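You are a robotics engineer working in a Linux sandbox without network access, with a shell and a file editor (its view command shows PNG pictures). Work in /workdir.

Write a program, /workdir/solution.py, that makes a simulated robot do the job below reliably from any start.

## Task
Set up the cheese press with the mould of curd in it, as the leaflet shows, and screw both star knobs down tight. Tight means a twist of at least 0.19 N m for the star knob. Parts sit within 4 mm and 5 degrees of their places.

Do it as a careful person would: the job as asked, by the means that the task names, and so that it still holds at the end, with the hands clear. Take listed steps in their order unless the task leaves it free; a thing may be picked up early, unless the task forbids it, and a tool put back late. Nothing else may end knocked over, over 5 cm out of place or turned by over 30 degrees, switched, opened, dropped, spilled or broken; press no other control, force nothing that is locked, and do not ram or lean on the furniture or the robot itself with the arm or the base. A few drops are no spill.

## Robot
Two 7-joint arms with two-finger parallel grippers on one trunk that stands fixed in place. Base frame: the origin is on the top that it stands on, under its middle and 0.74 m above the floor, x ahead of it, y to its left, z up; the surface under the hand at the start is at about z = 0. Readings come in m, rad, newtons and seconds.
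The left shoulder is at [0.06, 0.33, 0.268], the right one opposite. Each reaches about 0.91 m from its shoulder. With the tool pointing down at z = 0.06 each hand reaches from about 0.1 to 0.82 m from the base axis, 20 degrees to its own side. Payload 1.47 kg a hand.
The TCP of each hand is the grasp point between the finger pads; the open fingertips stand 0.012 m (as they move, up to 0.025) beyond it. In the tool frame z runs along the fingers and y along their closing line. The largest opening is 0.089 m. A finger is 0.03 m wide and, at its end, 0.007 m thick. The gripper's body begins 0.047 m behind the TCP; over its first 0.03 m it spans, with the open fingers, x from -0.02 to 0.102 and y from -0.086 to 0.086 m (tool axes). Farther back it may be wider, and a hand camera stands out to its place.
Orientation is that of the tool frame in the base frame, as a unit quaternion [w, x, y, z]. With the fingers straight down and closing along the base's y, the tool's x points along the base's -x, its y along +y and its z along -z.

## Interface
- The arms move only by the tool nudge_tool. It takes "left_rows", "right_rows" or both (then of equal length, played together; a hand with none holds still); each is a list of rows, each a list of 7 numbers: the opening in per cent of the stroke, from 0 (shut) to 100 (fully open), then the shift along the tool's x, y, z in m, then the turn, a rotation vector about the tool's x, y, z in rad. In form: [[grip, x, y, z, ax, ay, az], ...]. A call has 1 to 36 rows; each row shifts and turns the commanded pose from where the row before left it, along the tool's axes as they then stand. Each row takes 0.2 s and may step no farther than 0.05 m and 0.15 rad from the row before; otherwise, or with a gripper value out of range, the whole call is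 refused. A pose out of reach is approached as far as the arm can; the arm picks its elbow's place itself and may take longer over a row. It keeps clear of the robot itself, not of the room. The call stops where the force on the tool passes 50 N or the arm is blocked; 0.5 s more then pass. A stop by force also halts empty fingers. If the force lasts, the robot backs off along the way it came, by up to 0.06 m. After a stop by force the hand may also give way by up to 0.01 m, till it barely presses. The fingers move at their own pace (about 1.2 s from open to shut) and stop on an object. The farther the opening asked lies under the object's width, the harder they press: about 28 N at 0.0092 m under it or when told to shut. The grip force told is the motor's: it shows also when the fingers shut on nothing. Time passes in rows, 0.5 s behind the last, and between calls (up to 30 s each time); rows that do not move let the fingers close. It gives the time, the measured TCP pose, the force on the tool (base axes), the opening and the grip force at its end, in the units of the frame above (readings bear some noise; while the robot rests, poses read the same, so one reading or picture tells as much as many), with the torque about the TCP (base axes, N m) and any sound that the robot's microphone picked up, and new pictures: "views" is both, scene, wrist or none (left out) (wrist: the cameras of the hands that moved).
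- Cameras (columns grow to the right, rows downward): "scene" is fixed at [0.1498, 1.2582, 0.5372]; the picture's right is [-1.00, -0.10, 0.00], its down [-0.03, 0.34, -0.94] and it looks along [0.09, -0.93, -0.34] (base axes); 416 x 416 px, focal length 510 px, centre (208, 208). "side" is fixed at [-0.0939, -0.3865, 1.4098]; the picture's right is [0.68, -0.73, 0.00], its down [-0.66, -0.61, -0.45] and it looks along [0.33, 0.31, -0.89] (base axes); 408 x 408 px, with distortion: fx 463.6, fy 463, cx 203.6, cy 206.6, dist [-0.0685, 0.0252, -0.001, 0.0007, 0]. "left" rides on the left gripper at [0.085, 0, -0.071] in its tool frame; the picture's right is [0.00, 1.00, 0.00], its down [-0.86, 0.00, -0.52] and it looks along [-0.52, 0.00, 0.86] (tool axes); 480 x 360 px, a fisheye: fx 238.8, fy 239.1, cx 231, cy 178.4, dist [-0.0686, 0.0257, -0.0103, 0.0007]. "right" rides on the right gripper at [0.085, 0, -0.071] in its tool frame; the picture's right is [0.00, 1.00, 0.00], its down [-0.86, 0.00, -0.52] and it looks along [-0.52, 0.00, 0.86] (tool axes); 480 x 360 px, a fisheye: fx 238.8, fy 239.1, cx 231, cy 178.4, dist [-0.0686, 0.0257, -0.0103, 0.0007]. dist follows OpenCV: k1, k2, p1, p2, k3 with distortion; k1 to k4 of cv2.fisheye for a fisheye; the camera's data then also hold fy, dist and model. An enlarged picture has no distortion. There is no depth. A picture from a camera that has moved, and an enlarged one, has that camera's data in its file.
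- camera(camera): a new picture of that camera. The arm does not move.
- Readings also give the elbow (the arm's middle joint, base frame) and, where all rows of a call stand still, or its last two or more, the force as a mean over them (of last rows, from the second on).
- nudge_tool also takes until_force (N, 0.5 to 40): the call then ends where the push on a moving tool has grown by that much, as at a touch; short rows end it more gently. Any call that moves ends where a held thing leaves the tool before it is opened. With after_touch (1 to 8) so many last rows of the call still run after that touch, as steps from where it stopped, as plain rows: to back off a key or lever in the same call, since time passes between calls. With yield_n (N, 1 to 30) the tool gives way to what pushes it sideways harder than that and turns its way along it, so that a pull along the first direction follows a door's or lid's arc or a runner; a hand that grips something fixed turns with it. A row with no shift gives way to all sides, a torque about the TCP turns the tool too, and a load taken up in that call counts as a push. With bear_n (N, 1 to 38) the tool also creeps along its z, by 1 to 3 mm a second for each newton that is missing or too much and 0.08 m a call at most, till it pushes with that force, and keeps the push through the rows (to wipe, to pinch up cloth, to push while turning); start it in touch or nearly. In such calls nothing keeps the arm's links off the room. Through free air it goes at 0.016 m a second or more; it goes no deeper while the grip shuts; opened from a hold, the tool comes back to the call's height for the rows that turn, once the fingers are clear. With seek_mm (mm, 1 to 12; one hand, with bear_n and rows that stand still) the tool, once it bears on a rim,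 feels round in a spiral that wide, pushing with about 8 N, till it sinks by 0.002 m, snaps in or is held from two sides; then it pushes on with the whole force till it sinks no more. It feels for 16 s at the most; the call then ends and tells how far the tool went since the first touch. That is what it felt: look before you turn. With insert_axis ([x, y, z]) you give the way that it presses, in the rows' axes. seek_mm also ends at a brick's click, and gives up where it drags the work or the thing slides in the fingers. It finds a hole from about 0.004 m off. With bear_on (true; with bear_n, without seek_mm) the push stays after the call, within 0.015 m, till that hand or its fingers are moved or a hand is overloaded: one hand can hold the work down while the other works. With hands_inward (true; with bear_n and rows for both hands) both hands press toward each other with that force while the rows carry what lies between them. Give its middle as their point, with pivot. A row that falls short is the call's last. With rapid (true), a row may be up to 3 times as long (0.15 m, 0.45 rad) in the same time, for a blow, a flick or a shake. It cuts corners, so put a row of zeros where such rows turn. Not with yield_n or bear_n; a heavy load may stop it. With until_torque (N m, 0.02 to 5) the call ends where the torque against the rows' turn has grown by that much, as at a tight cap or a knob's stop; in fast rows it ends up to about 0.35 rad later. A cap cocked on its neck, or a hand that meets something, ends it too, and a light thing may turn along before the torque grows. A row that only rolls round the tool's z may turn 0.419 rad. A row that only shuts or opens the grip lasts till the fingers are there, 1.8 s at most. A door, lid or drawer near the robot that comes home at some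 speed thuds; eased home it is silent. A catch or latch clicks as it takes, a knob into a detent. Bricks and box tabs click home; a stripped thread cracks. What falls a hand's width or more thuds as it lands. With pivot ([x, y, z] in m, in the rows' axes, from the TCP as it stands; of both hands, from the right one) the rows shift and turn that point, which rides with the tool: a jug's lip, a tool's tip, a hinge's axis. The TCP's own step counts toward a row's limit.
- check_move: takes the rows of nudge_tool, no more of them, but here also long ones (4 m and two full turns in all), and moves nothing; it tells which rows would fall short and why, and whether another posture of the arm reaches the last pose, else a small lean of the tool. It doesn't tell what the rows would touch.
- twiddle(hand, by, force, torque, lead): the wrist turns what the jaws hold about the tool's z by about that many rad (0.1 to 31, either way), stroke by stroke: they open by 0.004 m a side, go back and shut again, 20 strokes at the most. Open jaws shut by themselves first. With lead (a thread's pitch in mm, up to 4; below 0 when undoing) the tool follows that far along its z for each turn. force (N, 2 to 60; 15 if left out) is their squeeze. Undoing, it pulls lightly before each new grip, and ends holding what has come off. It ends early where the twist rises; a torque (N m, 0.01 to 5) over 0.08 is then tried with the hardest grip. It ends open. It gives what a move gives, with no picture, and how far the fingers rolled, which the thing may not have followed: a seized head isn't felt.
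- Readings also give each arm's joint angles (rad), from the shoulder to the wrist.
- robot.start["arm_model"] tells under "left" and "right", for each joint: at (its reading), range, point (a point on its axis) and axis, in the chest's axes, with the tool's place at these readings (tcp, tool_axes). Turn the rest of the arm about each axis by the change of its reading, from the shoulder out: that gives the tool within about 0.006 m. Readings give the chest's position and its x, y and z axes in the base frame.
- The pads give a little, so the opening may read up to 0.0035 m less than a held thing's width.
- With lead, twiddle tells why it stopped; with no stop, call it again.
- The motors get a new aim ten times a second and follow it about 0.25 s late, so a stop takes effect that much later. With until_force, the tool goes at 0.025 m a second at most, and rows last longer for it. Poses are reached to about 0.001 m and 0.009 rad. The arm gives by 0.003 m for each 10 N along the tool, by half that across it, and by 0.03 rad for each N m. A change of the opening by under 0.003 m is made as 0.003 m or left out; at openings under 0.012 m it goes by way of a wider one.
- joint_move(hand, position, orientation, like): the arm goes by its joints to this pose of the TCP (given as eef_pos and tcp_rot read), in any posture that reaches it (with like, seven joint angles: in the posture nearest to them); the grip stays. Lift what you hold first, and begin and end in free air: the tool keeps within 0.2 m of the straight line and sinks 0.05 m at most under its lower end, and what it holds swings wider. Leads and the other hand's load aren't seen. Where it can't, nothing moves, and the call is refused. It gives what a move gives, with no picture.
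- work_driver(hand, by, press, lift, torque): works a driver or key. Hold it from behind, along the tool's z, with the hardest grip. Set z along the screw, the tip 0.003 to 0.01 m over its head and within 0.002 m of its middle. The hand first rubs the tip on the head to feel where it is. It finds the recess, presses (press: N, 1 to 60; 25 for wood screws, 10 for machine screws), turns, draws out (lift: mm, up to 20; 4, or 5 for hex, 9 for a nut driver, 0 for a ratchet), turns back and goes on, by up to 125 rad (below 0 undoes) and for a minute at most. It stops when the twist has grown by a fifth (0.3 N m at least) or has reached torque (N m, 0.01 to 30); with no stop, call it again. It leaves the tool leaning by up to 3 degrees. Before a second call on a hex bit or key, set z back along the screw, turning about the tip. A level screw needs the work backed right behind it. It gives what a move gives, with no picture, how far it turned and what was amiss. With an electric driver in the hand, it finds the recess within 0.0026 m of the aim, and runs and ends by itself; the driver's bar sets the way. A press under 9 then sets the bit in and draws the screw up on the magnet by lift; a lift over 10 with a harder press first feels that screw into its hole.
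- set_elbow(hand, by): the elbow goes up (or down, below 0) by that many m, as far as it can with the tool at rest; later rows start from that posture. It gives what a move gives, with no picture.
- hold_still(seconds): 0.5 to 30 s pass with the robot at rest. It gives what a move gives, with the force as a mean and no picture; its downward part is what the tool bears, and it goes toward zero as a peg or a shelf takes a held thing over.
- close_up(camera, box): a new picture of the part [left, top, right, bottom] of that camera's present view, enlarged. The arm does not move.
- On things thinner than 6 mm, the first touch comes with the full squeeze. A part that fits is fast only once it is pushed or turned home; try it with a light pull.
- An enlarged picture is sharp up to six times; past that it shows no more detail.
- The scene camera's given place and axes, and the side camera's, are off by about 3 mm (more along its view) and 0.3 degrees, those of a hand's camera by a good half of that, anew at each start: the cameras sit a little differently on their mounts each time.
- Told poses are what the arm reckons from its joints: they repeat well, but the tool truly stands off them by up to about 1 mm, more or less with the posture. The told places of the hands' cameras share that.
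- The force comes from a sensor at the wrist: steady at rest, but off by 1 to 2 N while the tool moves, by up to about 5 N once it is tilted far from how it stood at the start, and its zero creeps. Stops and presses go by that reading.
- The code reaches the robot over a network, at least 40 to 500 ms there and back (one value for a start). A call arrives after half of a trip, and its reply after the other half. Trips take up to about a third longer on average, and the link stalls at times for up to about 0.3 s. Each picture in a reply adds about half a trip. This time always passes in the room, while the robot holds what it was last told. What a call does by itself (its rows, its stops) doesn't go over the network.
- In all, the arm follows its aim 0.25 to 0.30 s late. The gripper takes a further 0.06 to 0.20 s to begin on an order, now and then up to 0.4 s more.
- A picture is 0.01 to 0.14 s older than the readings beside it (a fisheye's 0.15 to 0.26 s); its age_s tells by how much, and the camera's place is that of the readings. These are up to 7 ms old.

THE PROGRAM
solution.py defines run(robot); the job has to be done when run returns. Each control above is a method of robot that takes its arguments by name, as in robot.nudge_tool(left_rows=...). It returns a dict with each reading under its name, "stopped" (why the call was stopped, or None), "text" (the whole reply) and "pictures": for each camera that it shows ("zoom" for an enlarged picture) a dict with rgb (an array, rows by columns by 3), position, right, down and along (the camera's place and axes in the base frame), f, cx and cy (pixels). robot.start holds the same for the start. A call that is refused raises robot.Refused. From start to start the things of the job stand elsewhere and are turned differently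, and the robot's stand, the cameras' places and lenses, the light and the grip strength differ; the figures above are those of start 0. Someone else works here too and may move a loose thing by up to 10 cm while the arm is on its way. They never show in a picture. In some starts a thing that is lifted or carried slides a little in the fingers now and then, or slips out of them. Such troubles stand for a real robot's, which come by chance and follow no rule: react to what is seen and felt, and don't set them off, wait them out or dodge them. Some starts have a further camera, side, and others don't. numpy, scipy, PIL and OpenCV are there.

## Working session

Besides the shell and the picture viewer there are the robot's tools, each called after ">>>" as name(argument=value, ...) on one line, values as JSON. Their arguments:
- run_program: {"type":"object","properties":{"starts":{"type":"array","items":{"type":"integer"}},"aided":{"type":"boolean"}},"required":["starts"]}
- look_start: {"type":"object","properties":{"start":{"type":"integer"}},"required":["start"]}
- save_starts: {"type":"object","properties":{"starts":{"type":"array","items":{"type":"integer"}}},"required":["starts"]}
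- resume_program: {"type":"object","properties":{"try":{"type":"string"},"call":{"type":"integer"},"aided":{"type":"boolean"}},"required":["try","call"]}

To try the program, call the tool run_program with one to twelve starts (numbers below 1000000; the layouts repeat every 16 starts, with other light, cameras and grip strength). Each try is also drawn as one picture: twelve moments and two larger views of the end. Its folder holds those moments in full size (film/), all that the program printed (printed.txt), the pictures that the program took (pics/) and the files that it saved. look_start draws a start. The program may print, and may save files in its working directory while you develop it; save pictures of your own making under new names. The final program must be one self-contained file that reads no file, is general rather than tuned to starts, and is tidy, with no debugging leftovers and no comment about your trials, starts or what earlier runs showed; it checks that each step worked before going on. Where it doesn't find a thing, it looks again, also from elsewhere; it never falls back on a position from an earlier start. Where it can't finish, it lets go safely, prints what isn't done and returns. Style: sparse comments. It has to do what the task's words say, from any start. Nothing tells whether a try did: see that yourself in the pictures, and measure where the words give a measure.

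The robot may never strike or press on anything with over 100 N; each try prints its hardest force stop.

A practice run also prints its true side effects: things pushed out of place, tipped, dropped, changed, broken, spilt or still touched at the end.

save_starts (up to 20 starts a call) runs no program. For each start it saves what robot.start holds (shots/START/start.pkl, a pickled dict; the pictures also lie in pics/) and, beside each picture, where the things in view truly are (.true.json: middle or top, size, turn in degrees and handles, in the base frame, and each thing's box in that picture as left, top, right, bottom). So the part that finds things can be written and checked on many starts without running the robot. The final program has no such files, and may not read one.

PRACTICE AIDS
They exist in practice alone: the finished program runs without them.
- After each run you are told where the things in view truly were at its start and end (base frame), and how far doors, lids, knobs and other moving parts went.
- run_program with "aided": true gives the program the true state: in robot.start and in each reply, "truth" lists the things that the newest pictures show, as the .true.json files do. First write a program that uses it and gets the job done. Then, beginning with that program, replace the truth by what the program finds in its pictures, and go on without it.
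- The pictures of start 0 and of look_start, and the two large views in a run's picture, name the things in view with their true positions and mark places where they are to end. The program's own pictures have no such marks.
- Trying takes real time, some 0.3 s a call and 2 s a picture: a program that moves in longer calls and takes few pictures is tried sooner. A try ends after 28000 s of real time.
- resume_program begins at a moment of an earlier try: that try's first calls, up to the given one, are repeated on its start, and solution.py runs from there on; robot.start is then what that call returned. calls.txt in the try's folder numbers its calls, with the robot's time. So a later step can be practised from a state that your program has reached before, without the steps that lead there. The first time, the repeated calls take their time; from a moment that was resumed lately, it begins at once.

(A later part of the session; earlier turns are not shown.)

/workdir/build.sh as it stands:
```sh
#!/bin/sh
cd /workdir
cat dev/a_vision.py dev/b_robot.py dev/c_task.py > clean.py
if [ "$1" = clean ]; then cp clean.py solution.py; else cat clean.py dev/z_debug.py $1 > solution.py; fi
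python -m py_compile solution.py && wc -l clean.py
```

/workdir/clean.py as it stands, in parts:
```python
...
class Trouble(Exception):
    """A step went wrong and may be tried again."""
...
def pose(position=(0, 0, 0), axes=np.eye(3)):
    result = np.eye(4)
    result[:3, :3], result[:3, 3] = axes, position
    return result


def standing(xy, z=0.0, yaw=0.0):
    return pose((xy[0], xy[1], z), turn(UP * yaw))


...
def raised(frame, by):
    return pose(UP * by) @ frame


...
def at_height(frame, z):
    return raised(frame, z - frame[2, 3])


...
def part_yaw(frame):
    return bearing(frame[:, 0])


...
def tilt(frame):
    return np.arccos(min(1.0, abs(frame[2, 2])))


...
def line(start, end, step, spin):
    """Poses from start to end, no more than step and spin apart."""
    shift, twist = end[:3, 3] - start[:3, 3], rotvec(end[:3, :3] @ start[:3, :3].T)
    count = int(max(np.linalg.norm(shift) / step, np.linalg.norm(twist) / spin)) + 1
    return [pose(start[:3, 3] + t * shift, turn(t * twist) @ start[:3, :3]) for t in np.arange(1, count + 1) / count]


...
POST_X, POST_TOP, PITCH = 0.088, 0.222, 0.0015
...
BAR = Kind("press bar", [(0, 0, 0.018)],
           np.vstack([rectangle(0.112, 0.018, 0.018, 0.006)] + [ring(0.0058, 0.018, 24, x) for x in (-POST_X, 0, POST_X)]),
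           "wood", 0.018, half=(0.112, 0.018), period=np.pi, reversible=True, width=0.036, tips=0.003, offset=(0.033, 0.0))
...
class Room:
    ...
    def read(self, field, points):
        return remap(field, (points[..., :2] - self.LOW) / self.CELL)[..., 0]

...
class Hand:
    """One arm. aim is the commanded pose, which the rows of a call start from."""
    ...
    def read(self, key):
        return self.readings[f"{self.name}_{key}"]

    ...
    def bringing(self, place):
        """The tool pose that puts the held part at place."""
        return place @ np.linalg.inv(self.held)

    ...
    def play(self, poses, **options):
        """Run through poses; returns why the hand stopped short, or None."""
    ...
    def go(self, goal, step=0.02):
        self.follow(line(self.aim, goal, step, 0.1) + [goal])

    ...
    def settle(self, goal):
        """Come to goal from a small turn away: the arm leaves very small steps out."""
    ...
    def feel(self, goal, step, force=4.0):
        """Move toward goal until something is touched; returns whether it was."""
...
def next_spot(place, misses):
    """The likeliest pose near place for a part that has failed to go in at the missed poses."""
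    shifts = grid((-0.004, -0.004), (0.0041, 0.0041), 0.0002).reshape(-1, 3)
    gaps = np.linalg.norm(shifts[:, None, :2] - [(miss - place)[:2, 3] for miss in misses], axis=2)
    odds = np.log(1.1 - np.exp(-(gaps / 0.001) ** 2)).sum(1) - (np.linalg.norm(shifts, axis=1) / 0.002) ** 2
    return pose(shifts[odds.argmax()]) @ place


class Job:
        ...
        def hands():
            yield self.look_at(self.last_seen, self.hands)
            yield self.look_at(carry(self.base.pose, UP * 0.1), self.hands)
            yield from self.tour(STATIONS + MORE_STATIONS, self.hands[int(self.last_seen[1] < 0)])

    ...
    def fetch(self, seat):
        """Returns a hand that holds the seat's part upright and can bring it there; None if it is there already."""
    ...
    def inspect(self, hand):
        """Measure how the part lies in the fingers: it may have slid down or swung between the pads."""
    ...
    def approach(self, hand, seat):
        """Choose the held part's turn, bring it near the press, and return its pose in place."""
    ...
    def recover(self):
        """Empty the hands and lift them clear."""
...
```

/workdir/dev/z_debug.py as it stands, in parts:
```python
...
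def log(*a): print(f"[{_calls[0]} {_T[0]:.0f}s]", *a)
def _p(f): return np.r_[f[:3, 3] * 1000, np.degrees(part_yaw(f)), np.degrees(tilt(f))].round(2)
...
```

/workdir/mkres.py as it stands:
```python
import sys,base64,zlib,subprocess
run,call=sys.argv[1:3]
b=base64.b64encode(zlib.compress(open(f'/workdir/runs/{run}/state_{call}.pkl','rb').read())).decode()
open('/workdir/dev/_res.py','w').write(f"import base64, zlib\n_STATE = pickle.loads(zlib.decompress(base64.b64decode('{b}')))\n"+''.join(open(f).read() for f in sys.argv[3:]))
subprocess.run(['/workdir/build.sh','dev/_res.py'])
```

```bash
cd /workdir && cat > dev/w2.py <<'E'
_old = Job.insert
def _new(self, hand, seat, place):
    hand.go(at_height(hand.bringing(place), hand.aim[2, 3]))
    hand.settle(hand.bringing(at_height(place, seat.mouth + 0.003)))
    stages = [(POST_TOP - 0.008, 4), (seat.z - 0.001, 12)] if seat.mouth == POST_TOP else [(seat.z - 0.001, 4)]
    aim, rim, zero = place, np.inf, np.array(hand.read("wrist_force"))
    for _ in range(24):
        caught = any(hand.feel(hand.bringing(at_height(aim, z)), 0.001, force) for z, force in stages if z < hand.foot)
        if caught and hand.foot > seat.z + 0.002:
            self.inspect(hand)
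        if hand.foot < seat.z + 0.002:
            return aim
        level = hand.foot + (seat.kind is BAR) * POST_X * np.sin(tilt(hand.tcp @ hand.held))
        if level < rim - 0.003:
            rim, centre, misses = level, aim, []
        misses += [aim, hand.tcp @ hand.held]
        hand.go(raised(hand.aim, 0.005), 0.003)
        push = (hand.read("wrist_force") - zero)[:2]
        if np.linalg.norm(push) > 1.2:
            aim = centre = standing((hand.tcp @ hand.held)[:2, 3] + 0.001 * push / np.linalg.norm(push), seat.z, part_yaw(place))
            misses = []
        else:
            aim = next_spot(centre, misses)
        log("push", push, "T", hand.read("torque"), "aim", _p(aim))
        if tilt(hand.bringing(aim)) > 0.25:
            break
        hand.go(hand.bringing(at_height(aim, level + 0.002)))
    raise Trouble(f"the {seat.kind.name} does not go into its place")
_N = [0]
_feel = Hand.feel
def _f(h, *a):
    r = _feel(h, *a); _N[0] += bool(r); return r
Hand.feel = _f
def _complete(self, seat):
    if seat.done: return
    hand = self.fetch(seat)
    for k, off in enumerate(OFFS):
        for name in MODES:
            place = self.approach(hand, seat)
            _N[0] = 0
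            try: globals()[name](self, hand, seat, pose((*off[:2], 0)) @ place @ standing((0, 0), 0, off[2])); ok = True
            except Trouble: ok = False
            log("### ", name, off, ok, "catches", _N[0], "tilt", round(tilt(hand.held), 3))
            if tilt(hand.held) > 0.08 or not ok:
                self.recover(); hand = self.fetch(seat)
            else:
                hand.play(line(hand.aim, raised(hand.aim, 0.25 - hand.foot), 0.003, 0.1), until_force=15)
    raise SystemError("done")
Job.complete = _complete
E
cat > /tmp/modes.py <<'E'
MODES = ["_old", "_new"]
OFFS = [(0.0009, 0, 0), (0, 0.0009, 0), (-0.0009, 0, 0), (0, -0.0009, 0), (0.0006, 0.0006, 0), (-0.0006, 0.0006, 0), (-0.0006, -0.0006, 0), (0.0006, -0.0006, 0)]
E
python mkres.py 043_start136 225 /tmp/modes.py dev/w2.py
```

```text
1650 clean.py
```

>>> resume_program(try="043_start136", call=225)

```text
start 136: the program ran to its end; ended at 1134 s after 396 calls; force stops 0; side effects: w spring0 is still touched; picture: runs/045_start136/film.png
truly, at the start (base frame, m): press base middle [0.444, -0.085, 0.111], turned -28.0 degrees; whey dish middle [0.347, 0.154, 0.012], turned -87.0 degrees; curd mould middle [0.468, -0.334, 0.037], turned -22.0 degrees; follower disc middle [0.226, 0.314, 0.019], turned 144.0 degrees; pusher block middle [0.311, -0.275, 0.032], turned -119.0 degrees; press bar middle [0.257, -0.058, 0.009], turned -88.0 degrees; press spring middle [0.455, 0.25, 0.018], turned 105.0 degrees; thrust washer middle [0.336, -0.454, 0.005], turned 165.0 degrees; press spring middle [0.163, 0.163, 0.018], turned -46.0 degrees; thrust washer middle [0.094, -0.189, 0.005], turned -68.0 degrees; star knob middle [0.147, 0.048, 0.014], turned -159.0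 degrees; star knob middle [0.2, -0.159, 0.014], turned -88.0 degrees; leaflet middle [0.62, 0.367, 0.133], turned -99.0 degrees
truly, at the end (base frame, m): press base middle [0.444, -0.087, 0.111], turned -29.0 degrees; whey dish middle [0.444, -0.087, 0.042], turned -92.0 degrees; curd mould middle [0.444, -0.087, 0.071], turned -51.0 degrees; follower disc middle [0.444, -0.088, 0.103], turned 69.0 degrees; pusher block middle [0.444, -0.087, 0.129], turned -103.0 degrees; press bar middle [0.444, -0.088, 0.159], turned -29.0 degrees; press spring middle [0.52, -0.13, 0.269], turned 144.0 degrees; thrust washer middle [0.336, -0.454, 0.005], turned 165.0 degrees; press spring middle [0.163, 0.163, 0.018], turned -46.0 degrees; thrust washer middle [0.094, -0.189, 0.005], turned -68.0 degrees; star knob middle [0.147, 0.048, 0.014], turned -159.0 degrees; star knob middle [0.2, -0.159, 0.014], turned -88.0 degrees
[276 477s] ###  _old (0.0009, 0, 0) True catches 0 tilt 0.001
[293 511s] ###  _new (0.0009, 0, 0) True catches 1 tilt 0.001
[306 542s] ###  _old (0, 0.0009, 0) True catches 1 tilt 0.002
[335 594s] ###  _new (0, 0.0009, 0) True catches 4 tilt 0.003
[367 650s] ###  _old (-0.0009, 0, 0) True catches 5 tilt 0.004
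[381 681s] ###  _new (-0.0009, 0, 0) True catches 1 tilt 0.004
[392 708s] ###  _old (0, -0.0009, 0) True catches 0 tilt 0.004
[402 734s] ###  _new (0, -0.0009, 0) True catches 0 tilt 0.004
[425 775s] ###  _old (0.0006, 0.0006, 0) True catches 3 tilt 0.006
[446 817s] ###  _new (0.0006, 0.0006, 0) True catches 3 tilt 0.008
[483 880s] ###  _old (-0.0006, 0.0006, 0) True catches 7 tilt 0.005
[503 918s] ###  _new (-0.0006, 0.0006, 0) True catches 2 tilt 0.003
[515 946s] ###  _old (-0.0006, -0.0006, 0) True catches 0 tilt 0.001
[533 983s] ###  _new (-0.0006, -0.0006, 0) True catches 2 tilt 0.002
[598 1084s] ###  _old (0.0006, -0.0006, 0) True catches 14 tilt 0.024
[620 1128s] ###  _new (0.0006, -0.0006, 0) True catches 3 tilt 0.023
raise SystemError("done")
SystemError: done
```

```bash
cd /workdir && ls runs | tail -4 && cat > /tmp/modes.py <<'E'
MODES = ["_old", "_new"]
OFFS = [(0, 0, 0), (0.0008, 0, 0), (0, 0.0008, 0), (-0.0008, 0, 0), (0, -0.0008, 0), (0, 0, 0.008), (0, 0, -0.008)]
E
python mkres.py 043_start133 203 /tmp/modes.py dev/w2.py
```

```text
043_start142
043_start159
044_start136
045_start136
1650 clean.py
```

>>> resume_program(try="043_start133", call=203)

```text
start 133: the program ran to its end; ended at 949 s after 208 calls; force stops 0; side effects: w press bar is still touched; picture: runs/046_start133/film.png
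truly, at the start (base frame, m): press base middle [0.357, 0.042, 0.111], turned -84.0 degrees; whey dish middle [0.379, 0.269, 0.012], turned -105.0 degrees; curd mould middle [0.459, -0.242, 0.037], turned -113.0 degrees; follower disc middle [0.292, 0.44, 0.019], turned 164.0 degrees; pusher block middle [0.261, -0.367, 0.032], turned 51.0 degrees; press bar middle [0.207, 0.04, 0.009], turned -91.0 degrees; press spring middle [0.167, 0.19, 0.018], turned 93.0 degrees; thrust washer middle [0.142, -0.054, 0.005], turned -11.0 degrees; press spring middle [0.083, 0.178, 0.018], turned -125.0 degrees; thrust washer middle [0.342, -0.147, 0.005], turned 31.0 degrees; star knob middle [0.351, -0.366, 0.014], turned -48.0 degrees; star knob middle [0.524, -0.015, 0.014], turned 75.0 degrees; leaflet middle [0.635, 0.302, 0.133], turned -88.0 degrees
truly, at the end (base frame, m): press base middle [0.357, 0.042, 0.111], turned -84.0 degrees; whey dish middle [0.357, 0.042, 0.042], turned 158.0 degrees; curd mould middle [0.357, 0.042, 0.071], turned -32.0 degrees; follower disc middle [0.357, 0.041, 0.103], turned 95.0 degrees; pusher block middle [0.357, 0.042, 0.129], turned 117.0 degrees; press bar middle [0.357, 0.042, 0.26], turned 96.0 degrees; press spring middle [0.167, 0.19, 0.018], turned 93.0 degrees; thrust washer middle [0.142, -0.054, 0.005], turned -11.0 degrees; press spring middle [0.083, 0.178, 0.018], turned -125.0 degrees; thrust washer middle [0.342, -0.147, 0.005], turned 31.0 degrees; star knob middle [0.351, -0.366, 0.014], turned -48.0 degrees; star knob middle [0.524, -0.015, 0.014], turned 75.0 degrees; leaflet middle [0.635, 0.302, 0.133], turned -88.0 degrees
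[235 446s] ###  _old (0, 0, 0) True catches 0 tilt 0.006
[249 486s] ###  _new (0, 0, 0) True catches 0 tilt 0.007
[262 523s] ###  _old (0.0008, 0, 0) True catches 0 tilt 0.008
[275 560s] ###  _new (0.0008, 0, 0) True catches 0 tilt 0.008
[288 598s] ###  _old (0, 0.0008, 0) True catches 0 tilt 0.008
[301 635s] ###  _new (0, 0.0008, 0) True catches 0 tilt 0.009
[314 673s] ###  _old (-0.0008, 0, 0) True catches 0 tilt 0.01
[329 713s] ###  _new (-0.0008, 0, 0) True catches 0 tilt 0.011
[342 751s] ###  _old (0, -0.0008, 0) True catches 0 tilt 0.011
[355 788s] ###  _new (0, -0.0008, 0) True catches 0 tilt 0.011
[370 828s] ###  _old (0, 0, 0.008) True catches 0 tilt 0.012
[384 867s] ###  _new (0, 0, 0.008) True catches 0 tilt 0.012
[397 904s] ###  _old (0, 0, -0.008) True catches 0 tilt 0.013
[410 942s] ###  _new (0, 0, -0.008) True catches 0 tilt 0.012
raise SystemError("done")
SystemError: done
```

```bash
cd /workdir && grep -v "match .* press bar" runs/046_start133/log.txt | head -40 | cut -c1-190; cat > /tmp/modes.py <<'E'
MODES = ["_old", "_new"]
OFFS = [(0.0014, 0, 0), (0, 0.0014, 0), (-0.0014, 0, 0), (0, -0.0014, 0), (0, 0, 0.016), (0, 0, -0.016)]
E
python mkres.py 043_start133 203 /tmp/modes.py dev/w2.py
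```

```text
[209 380s] unwind right [ 0.634 -0.223  0.225  1.717  0.045  1.644 -0.044]
[217 400s] settle err [ 0.2 -0.   0.1] rot [-0. -2.  2.] F [-0.1 -0.2 -0.3] w 0.0537 gf 0.0
[218 402s] feel False foot [207.8    5.8   27.   -90.81   0.16] err [ 0.7 -0.1 -0.3] rot [-0. -3.  4.] F [ 0.1  0.  -0.3] w 0.0537 gf 0.0
[219 404s] fingers 0.024 err [ 0.7  0.1 -0.4] rot [-0. -3.  4.] F [ 0.5  0.  -0.1] w 0.0359 gf 27.4
[220 407s] TOOK left press bar lean 0 held [-32.8814   0.      26.899 ] q [-0.426 -0.295  1.651  2.634  0.576  0.557 -0.86 ]
[221 407s] route left press bar to [427.87 -98.93 276.9   96.45   0.  ] (41, [58, 73, 76, 76, 76, 76, 96, 196, 276])
[224 417s] match 2 post 0.99 [365.8  -46.16   0.    96.45   0.  ] d [-0.68 -0.67  0.  ]
[225 419s] elbow [-1.333 -0.867  1.604  1.45   0.866  1.623  2.032] [-1.637 -0.41   2.325  1.499  0.3    1.361  2.351] err [ 0.7 -0.1 -0.5] rot [ 3.  0. -2.] F [ 0.   0.1 -1.3] w 0.0359 gf 2
[226 419s] route left press bar to [408.09  75.95 276.9   96.45   0.  ] (10, [276, 276, 276, 276, 276, 276, 276, 276, 276, 276])
[228 422s] match 3 post 0.97 [347.05 129.54   0.    96.45   0.  ] d [0.35 0.14 0.  ]
[229 422s] held True [-33.4027  -0.0492  27.1183] axis [-0.0057 -0.0028 -1.    ] err [-0.3 -0.  -0.3] rot [ 0. -3.  3.] F [-0.1 -0.1 -1.7] w 0.0359 gf 27.9
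[232 428s] settle err [-0.2  0.1  0. ] rot [ 1. -1.  1.] F [ 0.  -0.2 -1.5] w 0.0359 gf 27.9
[233 432s] feel False foot [356.41  41.96 213.82 -83.85   0.11] err [-0.1  0.2 -0.1] rot [ 2. -1.  1.] F [-0.2  0.  -1.2] w 0.0359 gf 28.1
[235 446s] feel False foot [356.31  41.76 149.02 -83.85   0.11] err [-0.2  0.   0.1] rot [ 2. -1.  1.] F [-0.5  0.4  1.2] w 0.0359 gf 28.1
[235 446s] ###  _old (0, 0, 0) True catches 0 tilt 0.006
[237 454s] route left press bar to [427.19 -99.6  277.12  96.45   0.  ] (11, [276, 276, 276, 276, 276, 276, 276, 276, 276, 277, 277])
[239 457s] match 11 post 0.99 [366.21 -45.78   0.    96.45   0.  ] d [0.41 0.39 0.  ]
[240 457s] route left press bar to [408.44  76.1  277.12  96.45   0.  ] (10, [277, 277, 277, 277, 277, 277, 277, 277, 277, 277])
[242 461s] match 12 post 0.97 [347.22 129.45   0.    96.45   0.  ] d [ 0.17 -0.08  0.  ]
[243 461s] held True [-33.4885   0.0125  27.2554] axis [-0.0069 -0.0028 -1.    ] err [-0.2  0.3 -0.2] rot [-1.  1.  1.] F [ 0.2  0.1 -1.3] w 0.0359 gf 27.4
[246 468s] settle err [ 0.1 -0.   0.1] rot [ 0. -2. -0.] F [ 0.1 -0.1 -1.2] w 0.0359 gf 27.1
[247 471s] feel False foot [356.51  41.6  214.18 -83.84   0.22] err [-0.3 -0.2  0.2] rot [ 0. -4. -0.] F [ 0.1  0.  -1.2] w 0.0359 gf 28.0
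[249 486s] feel False foot [356.37  41.   149.08 -83.92   0.22] err [-0.4 -0.8  0.1] rot [ 0. -4. -2.] F [0.3 0.  0.1] w 0.0359 gf 27.8
[249 486s] ###  _new (0, 0, 0) True catches 0 tilt 0.007
[251 493s] route left press bar to [427.6  -99.22 277.26  96.45   0.  ] (11, [276, 276, 276, 276, 276, 276, 276, 276, 276, 277, 277])
[253 496s] match 20 post 0.97 [366.57 -45.56   0.    96.45   0.  ] d [0.36 0.22 0.  ]
[254 496s] route left press bar to [408.61  76.02 277.26  96.45   0.  ] (10, [277, 277, 277, 277, 277, 277, 277, 277, 277, 277])
[256 500s] match 21 post 0.97 [347.03 129.35   0.    96.45   0.  ] d [-0.18 -0.1   0.  ]
[257 500s] held True [-33.5115   0.0377  27.3177] axis [-0.0077 -0.0028 -1.    ] err [-0.6 -0.  -0.1] rot [-1.  1. -2.] F [ 0.3  0.1 -1.4] w 0.0359 gf 27.4
[259 505s] settle err [ 0.2  0.  -0. ] rot [-2. -2. -1.] F [ 0.2  0.1 -1.4] w 0.0359 gf 27.7
[260 508s] feel False foot [357.45  42.05 213.97 -83.72   0.14] err [-0.2  0.2 -0.1] rot [-1. -2. -2.] F [ 0.1  0.1 -1.6] w 0.0359 gf 28.6
[262 523s] feel False foot [357.12  41.21 149.21 -83.72   0.13] err [-0.5 -0.6  0.1] rot [-2. -1. -2.] F [0.  0.5 0.6] w 0.0359 gf 27.8
[262 523s] ###  _old (0.0008, 0, 0) True catches 0 tilt 0.008
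[264 530s] route left press bar to [427.97 -98.99 277.32  96.45   0.  ] (11, [276, 276, 276, 276, 276, 276, 276, 276, 276, 277, 277])
[266 534s] match 29 post 0.99 [366.5  -45.73   0.    96.45   0.  ] d [-0.08 -0.17  0.  ]
[267 534s] route left press bar to [408.43  75.91 277.32  96.45   0.  ] (10, [277, 277, 277, 277, 277, 277, 277, 277, 277, 277])
[269 537s] match 30 post 0.97 [347.37 129.3    0.    96.45   0.  ] d [ 0.33 -0.06  0.  ]
[270 537s] held True [-33.4943   0.0409  27.313 ] axis [-0.0075 -0.0028 -1.    ] err [-0.  -0.2 -0.1] rot [-2.  4.  1.] F [ 0.3 -0.1 -1.7] w 0.0359 gf 27.9
[272 542s] settle err [-0.1  0.1  0.1] rot [ 1. -1. -1.] F [ 0.3 -0.1 -1.3] w 0.0359 gf 28.0
[273 545s] feel False foot [357.8   42.23 214.18 -83.81   0.18] err [0.  0.4 0.2] rot [ 2. -2. -1.] F [ 0.3  0.2 -1.4] w 0.0359 gf 28.1
1650 clean.py
```

>>> resume_program(try="043_start133", call=203)

```text
start 133: the program ran to its end; ended at 1393 s after 488 calls; force stops 0; side effects: none; picture: runs/047_start133/film.png
truly, at the start (base frame, m): press base middle [0.357, 0.042, 0.111], turned -84.0 degrees; whey dish middle [0.379, 0.269, 0.012], turned -105.0 degrees; curd mould middle [0.459, -0.242, 0.037], turned -113.0 degrees; follower disc middle [0.292, 0.44, 0.019], turned 164.0 degrees; pusher block middle [0.261, -0.367, 0.032], turned 51.0 degrees; press bar middle [0.207, 0.04, 0.009], turned -91.0 degrees; press spring middle [0.167, 0.19, 0.018], turned 93.0 degrees; thrust washer middle [0.142, -0.054, 0.005], turned -11.0 degrees; press spring middle [0.083, 0.178, 0.018], turned -125.0 degrees; thrust washer middle [0.342, -0.147, 0.005], turned 31.0 degrees; star knob middle [0.351, -0.366, 0.014], turned -48.0 degrees; star knob middle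 [0.524, -0.015, 0.014], turned 75.0 degrees; leaflet middle [0.635, 0.302, 0.133], turned -88.0 degrees
truly, at the end (base frame, m): press base middle [0.368, -0.126, 0.111], turned -80.0 degrees; whey dish middle [0.369, -0.124, 0.042], turned 159.0 degrees; curd mould middle [0.369, -0.123, 0.071], turned -31.0 degrees; follower disc middle [0.37, -0.124, 0.103], turned 98.0 degrees; pusher block middle [0.37, -0.125, 0.129], turned 125.0 degrees; press bar middle [0.495, -0.113, 0.018], turned 94.0 degrees; press spring middle [0.167, 0.19, 0.018], turned 93.0 degrees; thrust washer middle [0.142, -0.054, 0.005], turned -11.0 degrees; press spring middle [0.083, 0.178, 0.018], turned -125.0 degrees; thrust washer middle [0.356, -0.264, 0.005], turned 45.0 degrees; star knob middle [0.351, -0.366, 0.014], turned -48.0 degrees; star knob middle [0.526, -0.014, 0.014], turned 76.0 degrees
Mishap: the fingers meet something at the press bar
[235 429s] HUNTED press bar [217.1  -37.78   0.    88.79   0.  ] axis [0. 0. 1.] seated False
[262 490s] ###  _old (0.0014, 0, 0) True catches 1 tilt 0.005
[283 541s] ###  _new (0.0014, 0, 0) True catches 2 tilt 0.085
[319 623s] ###  _old (0, 0.0014, 0) True catches 0 tilt 0.004
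[333 662s] ###  _new (0, 0.0014, 0) True catches 0 tilt 0.006
[346 699s] ###  _old (-0.0014, 0, 0) True catches 0 tilt 0.009
[366 749s] ###  _new (-0.0014, 0, 0) True catches 1 tilt 0.057
[389 802s] ###  _old (0, -0.0014, 0) True catches 2 tilt 0.054
[410 850s] ###  _new (0, -0.0014, 0) True catches 2 tilt 0.055
[506 1027s] ###  _old (0, 0, 0.016) True catches 20 tilt 0.106
Mishap: the post is not seen in its place
Mishap: the post is not seen in its place
Mishap: the post is not seen in its place
Mishap: the post is not seen in its place
Mishap: the post is not seen in its place
Mishap: the post is not seen in its place
Mishap: the post is not seen in its place
Not done: press bar, press spring, press spring, thrust washer, thrust washer, star knob, star knob
```

```bash
cd /workdir && grep -v "match .* press bar" runs/047_start133/log.txt | awk -F'[][ ]' '$2>=412 && $2<=560' | cut -c1-200 | head -100; tail -n +295 runs/047_start133/calls.txt | sed -n '195,225p' | cut -c1-200
```

```text
[412 858s] route left press bar to [427.62 -99.08 274.99  96.45   0.  ] (11, [276, 274, 274, 274, 274, 274, 274, 274, 274, 274, 274])
[414 861s] match 145 post 0.99 [366.42 -45.54   0.    96.45   0.  ] d [0.2 0.1 0. ]
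[415 861s] route left press bar to [408.47  75.95 274.99  96.45   0.  ] (10, [274, 274, 274, 274, 274, 274, 274, 274, 274, 274])
[417 865s] match 146 post 0.97 [346.89 129.23   0.    96.45   0.  ] d [-0.19 -0.16  0.  ]
[418 865s] held True [-33.8548  -0.017   24.9039] axis [ 0.0543 -0.0006 -0.9985] err [ 0.3 -0.6 -1.5] rot [ 3.  3. -5.] F [ 0.4  0.  -2.1] w 0.0359 gf 28.2
[423 874s] settle err [-0.2 -0.1 -0.1] rot [-1.  0. -2.] F [ 0.3  0.4 -1.9] w 0.0359 gf 27.7
[424 877s] feel False foot [356.96  41.83 213.95  97.13   0.11] err [ 0.4  0.  -0.1] rot [-2.  0. -3.] F [ 0.7  0.5 -2. ] w 0.0359 gf 28.0
[425 883s] feel True foot [356.92  41.16 191.51  97.13   0.1 ] err [ 0.4 -0.7  0.1] rot [-1.  2. -3.] F [-0.2  0.6  0. ] w 0.0359 gf 27.7
[426 883s] held True [-34.0479  -0.0462  24.9846] axis [ 0.0534 -0.0007 -0.9986] err [ 0.4 -0.7  0.1] rot [-1.  2. -3.] F [-0.2  0.6  0. ] w 0.0359 gf 27.7
[429 890s] feel True foot [356.88  42.41 191.31  97.32   0.15] err [ 0.5 -0.4  0. ] rot [-2. -1.  0.] F [ 0.3  1.1 -0.7] w 0.0359 gf 27.8
[430 890s] held True [-34.0368  -0.0916  25.0207] axis [ 0.0544 -0.0006 -0.9985] err [ 0.5 -0.4  0. ] rot [-2. -1.  0.] F [ 0.3  1.1 -0.7] w 0.0359 gf 27.8
[433 897s] feel True foot [356.87  41.46 185.51  97.26   0.49] err [ 1.2 -0.2 -0.2] rot [ 5. -6. -1.] F [ 2.8  0.8 -1.1] w 0.0359 gf 27.5
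[434 897s] held True [-33.2623  -0.1002  26.8879] axis [-0.0284 -0.0006 -0.9996] err [ 1.2 -0.2 -0.2] rot [ 5. -6. -1.] F [ 2.8  0.8 -1.1] w 0.0359 gf 27.5
[437 904s] feel True foot [357.13  40.63 191.56  97.15   0.07] err [-0.8 -0.8  0.2] rot [ 0.  1. -2.] F [-2.1  2.9 -0.8] w 0.0359 gf 27.7
[438 904s] held True [-33.2793  -0.1335  26.8642] axis [-0.0307 -0.0006 -0.9995] err [-0.8 -0.8  0.2] rot [ 0.  1. -2.] F [-2.1  2.9 -0.8] w 0.0359 gf 27.7
[441 913s] feel True foot [357.56  41.35 181.13  96.92   0.43] err [-0.2 -1.4 -0.1] rot [-7. -1. -6.] F [-0.3  0.2 -1.1] w 0.0359 gf 27.9
[442 913s] held True [-33.4864   0.0567  25.5357] axis [-0.0099 -0.0005 -1.    ] err [-0.2 -1.4 -0.1] rot [-7. -1. -6.] F [-0.3  0.2 -1.1] w 0.0359 gf 27.9
[445 920s] feel True foot [357.83  41.31 181.58  97.15   0.65] err [-0.2 -2.3 -0.1] rot [-11.   1.  -3.] F [-1.6 -1.5 -2.4] w 0.0359 gf 27.5
[446 920s] held True [-33.8806  -0.1333  23.0268] axis [ 0.0711 -0.0002 -0.9975] err [-0.2 -2.3 -0.1] rot [-11.   1.  -3.] F [-1.6 -1.5 -2.4] w 0.0359 gf 27.5
[449 927s] feel True foot [357.91  42.25 191.75  96.77   0.53] err [-0.6 -0.4  0.2] rot [-8.  5. -9.] F [-3.8  0.2 -0.9] w 0.0359 gf 27.7
[450 927s] held True [-33.9067  -0.2455  23.0494] axis [ 0.0731  0.     -0.9973] err [-0.6 -0.4  0.2] rot [-8.  5. -9.] F [-3.8  0.2 -0.9] w 0.0359 gf 27.7
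[453 934s] feel True foot [356.95  42.79 191.59  97.05   0.47] err [ 0.2 -0.2  0.2] rot [-8. -2. -4.] F [-2.  -0.3 -1. ] w 0.0359 gf 27.8
[454 934s] held True [-33.883   -0.2845  22.9776] axis [ 0.0752 -0.     -0.9972] err [ 0.2 -0.2  0.2] rot [-8. -2. -4.] F [-2.  -0.3 -1. ] w 0.0359 gf 27.8
[457 940s] feel True foot [357.43  42.81 191.51  96.62   0.52] err [-1.2 -0.8  0.1] rot [ -9.   2. -12.] F [-2.7 -2.4 -1.1] w 0.0359 gf 27.9
[458 940s] held True [-33.8911  -0.282   22.9119] axis [ 0.0759  0.     -0.9971] err [-1.2 -0.8  0.1] rot [ -9.   2. -12.] F [-2.7 -2.4 -1.1] w 0.0359 gf 27.9
[461 947s] feel True foot [357.43  43.02 191.87  96.57   0.72] err [ 0.7 -1.   0.1] rot [-12.   2. -13.] F [-1.2 -2.1 -1.3] w 0.0359 gf 28.1
[462 947s] held True [-34.0208  -0.2798  23.0361] axis [ 0.0748  0.0001 -0.9972] err [ 0.7 -1.   0.1] rot [-12.   2. -13.] F [-1.2 -2.1 -1.3] w 0.0359 gf 28.1
[465 953s] feel True foot [357.65  42.92 190.95  96.64   0.5 ] err [-0.8  1.   0.1] rot [ -3.   8. -11.] F [-3.5  0.9 -0.1] w 0.0359 gf 28.2
[466 953s] held True [-33.945   -0.3576  22.7701] axis [ 0.0772  0.0001 -0.997 ] err [-0.8  1.   0.1] rot [ -3.   8. -11.] F [-3.5  0.9 -0.1] w 0.0359 gf 28.2
[469 960s] feel True foot [357.59  43.06 191.13  96.52   0.42] err [-1.6  0.  -0. ] rot [ -5.   5. -14.] F [-1.2  1.1 -0.9] w 0.0359 gf 28.0
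[470 960s] held True [-33.8479  -0.2939  22.6526] axis [ 0.0771  0.     -0.997 ] err [-1.6  0.  -0. ] rot [ -5.   5. -14.] F [-1.2  1.1 -0.9] w 0.0359 gf 28.0
[473 966s] feel True foot [357.18  43.22 191.6   96.58   0.43] err [-0.7 -1.4  0.2] rot [ -7.   4. -12.] F [ 0.2 -2.2 -1.2] w 0.0359 gf 27.9
[474 966s] held True [-33.7608  -0.2035  22.5996] axis [ 0.0757 -0.0002 -0.9971] err [-0.7 -1.4  0.2] rot [ -7.   4. -12.] F [ 0.2 -2.2 -1.2] w 0.0359 gf 27.9
[477 974s] feel True foot [356.04  42.11 185.94  96.91   0.13] err [ 0.2 -0.   0.2] rot [ 2. -0. -7.] F [ 0.3  0.6 -0.8] w 0.0359 gf 28.3
[478 974s] held True [-33.3057  -0.0373  24.671 ] axis [-0.0148 -0.0003 -0.9999] err [ 0.2 -0.   0.2] rot [ 2. -0. -7.] F [ 0.3  0.6 -0.8] w 0.0359 gf 28.3
[481 981s] feel True foot [355.57  43.41 192.18  96.58   0.77] err [ 0.2 -0.4  0. ] rot [-13.  -0. -13.] F [ 0.  -1.  -0.7] w 0.0359 gf 28.0
[482 981s] held True [-33.6489  -0.0446  25.2856] axis [-0.0267 -0.0004 -0.9996] err [ 0.2 -0.4  0. ] rot [-13.  -0. -13.] F [ 0.  -1.  -0.7] w 0.0359 gf 28.0
[485 987s] feel True foot [357.47  43.23 192.    96.52   1.04] err [-1.2 -0.9 -0.2] rot [-15.  10. -14.] F [-2.3 -2.1 -0.9] w 0.0359 gf 28.6
[486 987s] held True [-33.6796   0.0284  25.8328] axis [-0.0397 -0.0003 -0.9992] err [-1.2 -0.9 -0.2] rot [-15.  10. -14.] F [-2.3 -2.1 -0.9] w 0.0359 gf 28.6
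[489 994s] feel True foot [357.46  43.33 192.36  96.59   1.21] err [ 0.2 -1.3  0. ] rot [-21.  -1. -12.] F [-0.1  0.4 -1.1] w 0.0359 gf 27.7
[490 994s] held True [-33.8329   0.077   26.754 ] axis [-0.0612 -0.0003 -0.9981] err [ 0.2 -1.3  0. ] rot [-21.  -1. -12.] F [-0.1  0.4 -1.1] w 0.0359 gf 27.7
[493 1000s] feel True foot [358.06  40.84 191.9   96.53   0.89] err [-1.2 -0.5 -0.2] rot [-15.   2. -13.] F [-3.6  0.6 -0.1] w 0.0359 gf 28.0
[494 1000s] held True [-33.7851   0.0083  27.1365] axis [-0.076  -0.0003 -0.9971] err [-1.2 -0.5 -0.2] rot [-15.   2. -13.] F [-3.6  0.6 -0.1] w 0.0359 gf 28.0
[497 1006s] feel True foot [357.97  40.44 192.03  96.59   1.02] err [-0.6  0.2 -0. ] rot [-18.   3. -12.] F [-3.5  0.9  0.3] w 0.0359 gf 27.5
[498 1006s] held True [-33.5989   0.0053  27.6203] axis [-0.0918 -0.0004 -0.9958] err [-0.6  0.2 -0. ] rot [-18.   3. -12.] F [-3.5  0.9  0.3] w 0.0359 gf 27.5
[501 1013s] feel True foot [357.75  41.17 191.78  96.55   0.97] err [-1.9 -1.6 -0.1] rot [-15.   8. -13.] F [-3.3  1.   0. ] w 0.0359 gf 28.2
[502 1013s] held True [-33.5559   0.0058  28.0185] axis [-0.1054 -0.0005 -0.9944] err [-1.9 -1.6 -0.1] rot [-15.   8. -13.] F [-3.3  1.   0. ] w 0.0359 gf 28.2
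[506 1027s] feel False foot [355.64  42.31 150.87  96.58   1.45] err [-0.1 -2.7  1. ] rot [-25.   4. -13.] F [ 1.9 -2.9 -0.4] w 0.0359 gf 27.9
[506 1027s] ###  _old (0, 0, 0.016) True catches 20 tilt 0.106
[509 1031s] route left press bar to [333.21 354.53  64.33 137.52   6.05] (25, [213, 262, 251, 202, 142, 90, 73, 69, 64])
[511 1038s] SHORT left [335.   351.2   61.   136.68   6.37] for [333.21 354.53  64.33 137.52   6.05] [0.162, -0.37, -0.344, 2.974, -0.058, 0.466, 2.274]
[513 1039s] held True [-33.0167   0.0532  31.7914] axis [-0.1816 -0.0005 -0.9834] err [0.6 0.  0.5] rot [ 1. -4.  4.] F [ 0.2  0.1 -2.2] w 0.0359 gf 28.5
[514 1042s] settle err [-0.   0.1 -0. ] rot [-0. -1. -0.] F [-0.1  0.1 -2. ] w 0.0359 gf 28.5
[515 1045s] feel True foot [360.78 330.18   2.   137.67   0.13] err [ 0.8  0.1 -0.1] rot [-1. -2. -0.] F [-0.4  0.1 -0.6] w 0.0359 gf 27.9
[516 1046s] fingers 0.044 err [-0.1  0.1 -0.3] rot [-1. -2. -0.] F [ 0.   0.2 -1.3] w 0.0443 gf 0.0
[517 1049s] SET DOWN [323.2  363.    86.   137.48  10.57] [ 0.054 -0.574 -0.344  3.033 -0.058  0.552  2.199]
[525 1063s] settle err [ 0.1 -0.1  0.1] rot [-1. -2.  2.] F [ 0.5  0.1 -1.3] w 0.0543 gf 0.1
[526 1065s] feel False foot [384.4  308.4   27.1  -42.09   0.41] err [-0.4  0.4 -0.2] rot [-2.  7.  3.] F [ 0.5  0.3 -1.2] w 0.0543 gf 0.1
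[527 1067s] fingers 0.024 err [-0.3  0.3  0. ] rot [-0.  4.  3.] F [ 0.   0.4 -0.5] w 0.0359 gf 28.3
[528 1069s] TOOK left press bar lean 0 held [-32.5398   0.      27.3979] q [ 1.117 -0.166 -1.112  2.751 -0.314  0.489 -0.443]
[529 1069s] route left press bar to [427.81 -98.98 277.4   96.45   0.  ] (31, [59, 72, 131, 191, 220, 265, 265, 265, 265, 265, 277])
[531 1076s] match 302 post 0.12 [371.57 -45.91   0.    96.45   0.  ] d [ 5.15 -0.38  0.  ]
[531 1076s] TROUBLE the post is not seen in its place
[533 1078s] route left press bar to [392.99 348.3   67.36 145.82   0.17] (41, [277, 188, 188, 188, 101, 77, 72, 72, 67])
[537 1089s] held True [-36.3269   0.1029  23.1326] axis [ 0.1958  0.0023 -0.9806] err [ 0.8  0.3 -0.5] rot [ 2.  4. -7.] F [ 0.3  0.5 -2.4] w 0.0359 gf 27.8
[538 1091s] settle err [ 0.2  0.1 -0.1] rot [-1.  1. -1.] F [ 0.9  0.5 -2.3] w 0.0359 gf 28.3
[539 1094s] feel True foot [419.56 329.59   0.1  -33.94   0.62] err [-0.2 -0.4 -0.2] rot [-1.  9. -3.] F [ 0.9  0.1 -1.4] w 0.0359 gf 28.1
[540 1096s] fingers 0.044 err [-0.4 -0.4 -0.3] rot [-2.  0. -1.] F [ 1.   0.3 -1.5] w 0.0443 gf 0.0
[541 1098s] SET DOWN [404.2  341.3   89.2  145.74  11.26] [ 0.99  -0.099 -0.97   2.522 -0.246  0.86   2.751]
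[549 1107s] settle err [-0.1 -0.1 -0.1] rot [0. 0. 0.] F [ 0.4  0.6 -1.7] w 0.0543 gf 0.0
[550 1109s] feel False foot [391.8  348.    27.3  146.03   0.11] err [0.  0.2 0. ] rot [1. 2. 1.] F [ 0.5  0.6 -1.3] w 0.0543 gf 0.1
[551 1111s] fingers 0.024 err [-0.1  0.3  0. ] rot [0. 0. 1.] F [ 0.5  0.5 -1.1] w 0.0359 gf 27.6
[552 1114s] TOOK left press bar lean 0 held [-33.1972   0.      27.3   ] q [ 0.995 -0.127 -1.093  2.735 -0.251  0.48   2.677]
[553 1114s] route left press bar to [427.81 -98.98 277.3   96.45   0.  ] (34, [58, 72, 72, 77, 138, 187, 196, 221, 277])
[555 1122s] match 311 post 0.31 [371.57 -41.47   0.    96.45   0.  ] d [5.15 4.06 0.  ]
[555 1122s] TROUBLE the post is not seen in its place
[557 1123s] route left press bar to [392.53 348.64  67.3  145.84   0.  ] (42, [277, 188, 188, 188, 109, 77, 72, 72, 72])
489 993.9 s nudge_tool
490 994.2 s close_up
491 996.5 s nudge_tool
492 997.7 s nudge_tool
493 1000.3 s nudge_tool
494 1000.5 s close_up
495 1002.8 s nudge_tool
496 1004.0 s nudge_tool
497 1006.5 s nudge_tool
498 1006.8 s close_up
499 1009.1 s nudge_tool
500 1010.3 s nudge_tool
501 1012.7 s nudge_tool
502 1013.0 s close_up
503 1015.3 s nudge_tool
504 1016.5 s nudge_tool
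505 1024.6 s nudge_tool
506 1027.4 s nudge_tool
507 1028.4 s nudge_tool
508 1030.9 s nudge_tool
509 1031.8 s check_move
510 1032.2 s check_move
511 1038.1 s nudge_tool
512 1039.3 s nudge_tool
513 1039.6 s close_up
514 1042.2 s nudge_tool
515 1044.7 s nudge_tool
516 1046.5 s nudge_tool
517 1049.1 s nudge_tool
518 1050.1 s nudge_tool
519 1050.4 s check_move
```

View /workdir/runs/047_start133/film.png

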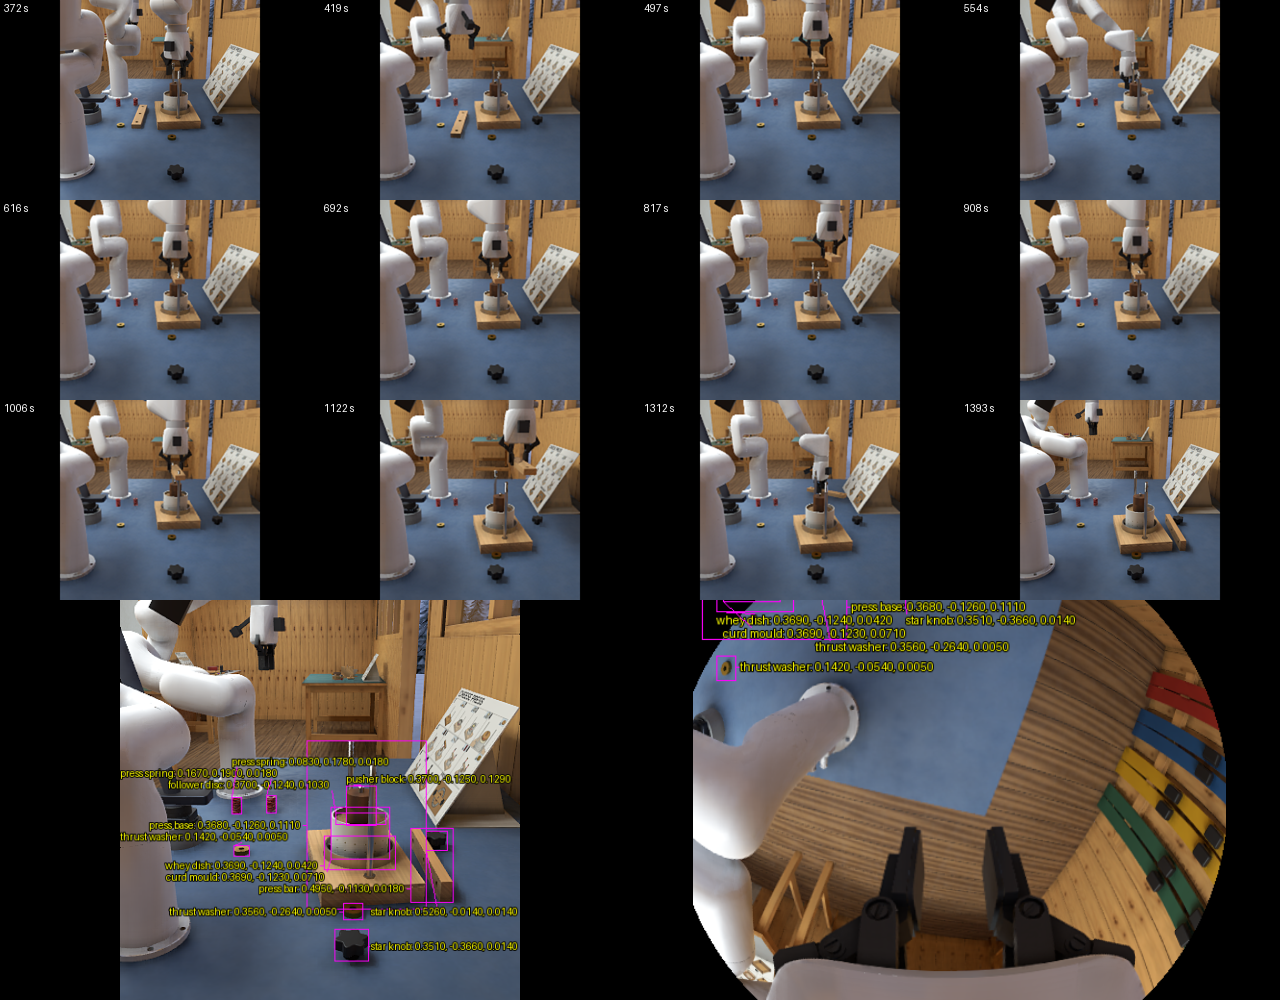

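```bash
cd /workdir && sed -n '505,535p' runs/047_start133/calls.txt | tr '\n' ';'; cat > solution.py <<'E'
def run(robot):
    r = robot.hold_still(seconds=0.5)
    print(r["left_eef_pos"], r["left_wrist_force"])
E
```

```text
505 1024.6 s nudge_tool;506 1027.4 s nudge_tool;507 1028.4 s nudge_tool;508 1030.9 s nudge_tool;509 1031.8 s check_move;510 1032.2 s check_move;511 1038.1 s nudge_tool;512 1039.3 s nudge_tool;513 1039.6 s close_up;514 1042.2 s nudge_tool;515 1044.7 s nudge_tool;516 1046.5 s nudge_tool;517 1049.1 s nudge_tool;518 1050.1 s nudge_tool;519 1050.4 s check_move;520 1050.7 s check_move;521 1057.2 s nudge_tool;522 1057.5 s close_up;523 1059.8 s nudge_tool;524 1061.2 s nudge_tool;525 1062.6 s nudge_tool;526 1064.6 s nudge_tool;527 1066.6 s nudge_tool;528 1068.8 s nudge_tool;529 1069.2 s check_move;530 1076.2 s nudge_tool;531 1076.5 s close_up;532 1077.7 s nudge_tool;533 1078.5 s check_move;534 1078.8 s check_move;535 1086.8 s nudge_tool;
```

>>> resume_program(try="047_start133", call=517)

```text
start 133: the program ran to its end; ended at 1051 s after 1 calls; force stops 0; side effects: none; picture: runs/048_start133/film.png
truly, at the start (base frame, m): press base middle [0.357, 0.042, 0.111], turned -84.0 degrees; whey dish middle [0.379, 0.269, 0.012], turned -105.0 degrees; curd mould middle [0.459, -0.242, 0.037], turned -113.0 degrees; follower disc middle [0.292, 0.44, 0.019], turned 164.0 degrees; pusher block middle [0.261, -0.367, 0.032], turned 51.0 degrees; press bar middle [0.207, 0.04, 0.009], turned -91.0 degrees; press spring middle [0.167, 0.19, 0.018], turned 93.0 degrees; thrust washer middle [0.142, -0.054, 0.005], turned -11.0 degrees; press spring middle [0.083, 0.178, 0.018], turned -125.0 degrees; thrust washer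 middle [0.342, -0.147, 0.005], turned 31.0 degrees; star knob middle [0.351, -0.366, 0.014], turned -48.0 degrees; star knob middle [0.524, -0.015, 0.014], turned 75.0 degrees; leaflet middle [0.635, 0.302, 0.133], turned -88.0 degrees
truly, at the end (base frame, m): press base middle [0.354, 0.046, 0.111], turned -83.0 degrees; whey dish middle [0.354, 0.046, 0.042], turned 159.0 degrees; curd mould middle [0.355, 0.046, 0.071], turned -32.0 degrees; follower disc middle [0.354, 0.045, 0.103], turned 96.0 degrees; pusher block middle [0.354, 0.046, 0.129], turned 117.0 degrees; press bar middle [0.36, 0.33, 0.009], turned -42.0 degrees; press spring middle [0.167, 0.19, 0.018], turned 93.0 degrees; thrust washer middle [0.142, -0.054, 0.005], turned -11.0 degrees; press spring middle [0.083, 0.178, 0.018], turned -125.0 degrees; thrust washer middle [0.342, -0.147, 0.005], turned 31.0 degrees; star knob middle [0.351, -0.366, 0.014], turned -48.0 degrees; star knob middle [0.524, -0.015, 0.014], turned 75.0 degrees; leaflet middle [0.635, 0.302, 0.133], turned -88.0 degrees
[0.3236, 0.3631, 0.0861] [0.0, 0.4, -1.2]
```

```bash
cd /workdir && ls runs/047_start133/state_52* && cat > dev/w3.py <<'E'
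def _run(self):
    hand = self.hands[0]
    from PIL import Image
    def follow(poses, **o):
        for i in range(0, len(poses), 3):
            hand.play(poses[i:i + 3])
            log("### step", i, _p(hand.tcp), "F", hand.read("wrist_force"), "elbow", hand.read("elbow"), hand.read("joint angles"))
            Image.fromarray(np.asarray(hand.robot.camera(camera="scene")["pictures"]["scene"]["rgb"], np.uint8)).save(f"s_{i:02d}.png")
        if poses: raise SystemError("done")
    hand.follow = follow
    self.approach(hand, self.seats[4])
Job.run = _run
E
python mkres.py 047_start133 528 dev/w3.py
```

```text
runs/047_start133/state_528.pkl
1650 clean.py
```

>>> resume_program(try="047_start133", call=528)

```text
start 133: the program ran to its end; ended at 1093 s after 26 calls; force stops 0; side effects: w press bar is still touched; picture: runs/049_start133/film.png
truly, at the start (base frame, m): press base middle [0.357, 0.042, 0.111], turned -84.0 degrees; whey dish middle [0.379, 0.269, 0.012], turned -105.0 degrees; curd mould middle [0.459, -0.242, 0.037], turned -113.0 degrees; follower disc middle [0.292, 0.44, 0.019], turned 164.0 degrees; pusher block middle [0.261, -0.367, 0.032], turned 51.0 degrees; press bar middle [0.207, 0.04, 0.009], turned -91.0 degrees; press spring middle [0.167, 0.19, 0.018], turned 93.0 degrees; thrust washer middle [0.142, -0.054, 0.005], turned -11.0 degrees; press spring middle [0.083, 0.178, 0.018], turned -125.0 degrees; thrust washer middle [0.342, -0.147, 0.005], turned 31.0 degrees; star knob middle [0.351, -0.366, 0.014], turned -48.0 degrees; star knob middle [0.524, -0.015, 0.014], turned 75.0 degrees; leaflet middle [0.635, 0.302, 0.133], turned -88.0 degrees
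truly, at the end (base frame, m): press base middle [0.369, -0.021, 0.111], turned -87.0 degrees; whey dish middle [0.371, -0.02, 0.042], turned 153.0 degrees; curd mould middle [0.371, -0.019, 0.071], turned -36.0 degrees; follower disc middle [0.371, -0.017, 0.103], turned 92.0 degrees; pusher block middle [0.371, -0.017, 0.129], turned 112.0 degrees; press bar middle [0.432, -0.138, 0.266], turned 97.0 degrees; press spring middle [0.167, 0.19, 0.018], turned 93.0 degrees; thrust washer middle [0.142, -0.054, 0.005], turned -11.0 degrees; press spring middle [0.083, 0.178, 0.018], turned -125.0 degrees; thrust washer middle [0.347, -0.174, 0.005], turned 39.0 degrees; star knob middle [0.351, -0.366, 0.014], turned -48.0 degrees; star knob middle [0.524, -0.015, 0.014], turned 75.0 degrees
[533 1073s] ### step 0 [394.7  295.1   72.9  -36.     0.23] F [0.5, 0.5, -2.2] elbow [0.0761, 0.3889, 0.559] [1.038, -0.244, -0.98
[535 1075s] ### step 3 [416.2 262.6 111.4 -21.2   0. ] F [0.4, 0.0, -2.1] elbow [0.074, 0.3851, 0.5599] [1.042, -0.251, -0.866, 2.
[537 1077s] ### step 6 [423.2  247.5  171.8  -15.06   0.26] F [0.4, 0.2, -2.5] elbow [0.0579, 0.4051, 0.556] [1.03, -0.353, -0.777
[539 1079s] ### step 9 [435.2  220.6  217.8   -4.36   0.26] F [0.3, 0.4, -2.5] elbow [0.059, 0.3941, 0.5591] [1.021, -0.325, -0.68
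[541 1081s] ### step 12 [449.   177.2  243.6   11.14   0.26] F [0.0, 1.0, -2.7] elbow [0.0742, 0.3639, 0.5632] [1.026, -0.22, -0.6
[543 1083s] ### step 15 [460.7  137.9  266.7   24.96   1.03] F [3.2, 14.7, 1.7] elbow [0.09, 0.334, 0.5641] [1.026, -0.112, -0.548
[545 1085s] ### step 18 [461.8   63.4  264.5   48.31   0.92] F [0.3, 0.3, -2.3] elbow [0.1049, 0.2991, 0.561] [1.047, 0.009, -0.46
[547 1087s] ### step 21 [456.3    8.7  266.2   64.58   0.  ] F [0.5, 0.1, -2.3] elbow [0.119, 0.266, 0.553] [1.08, 0.126, -0.424, 
[549 1089s] ### step 24 [442.1  -55.9  266.1   83.84   0.16] F [0.7, 0.5, -2.3] elbow [0.1239, 0.2291, 0.5399] [1.21, 0.25, -0.48,
[551 1091s] ### step 27 [427.4  -98.5  278.4   96.49   0.16] F [0.4, 0.3, -2.5] elbow [0.1269, 0.205, 0.5299] [1.248, 0.332, -0.47
[553 1092s] ### step 30 [427.4  -98.5  278.    96.32   0.16] F [0.3, 0.2, -2.6] elbow [0.1269, 0.205, 0.5299] [1.248, 0.33, -0.469
if poses: raise SystemError("done")
SystemError: done
```

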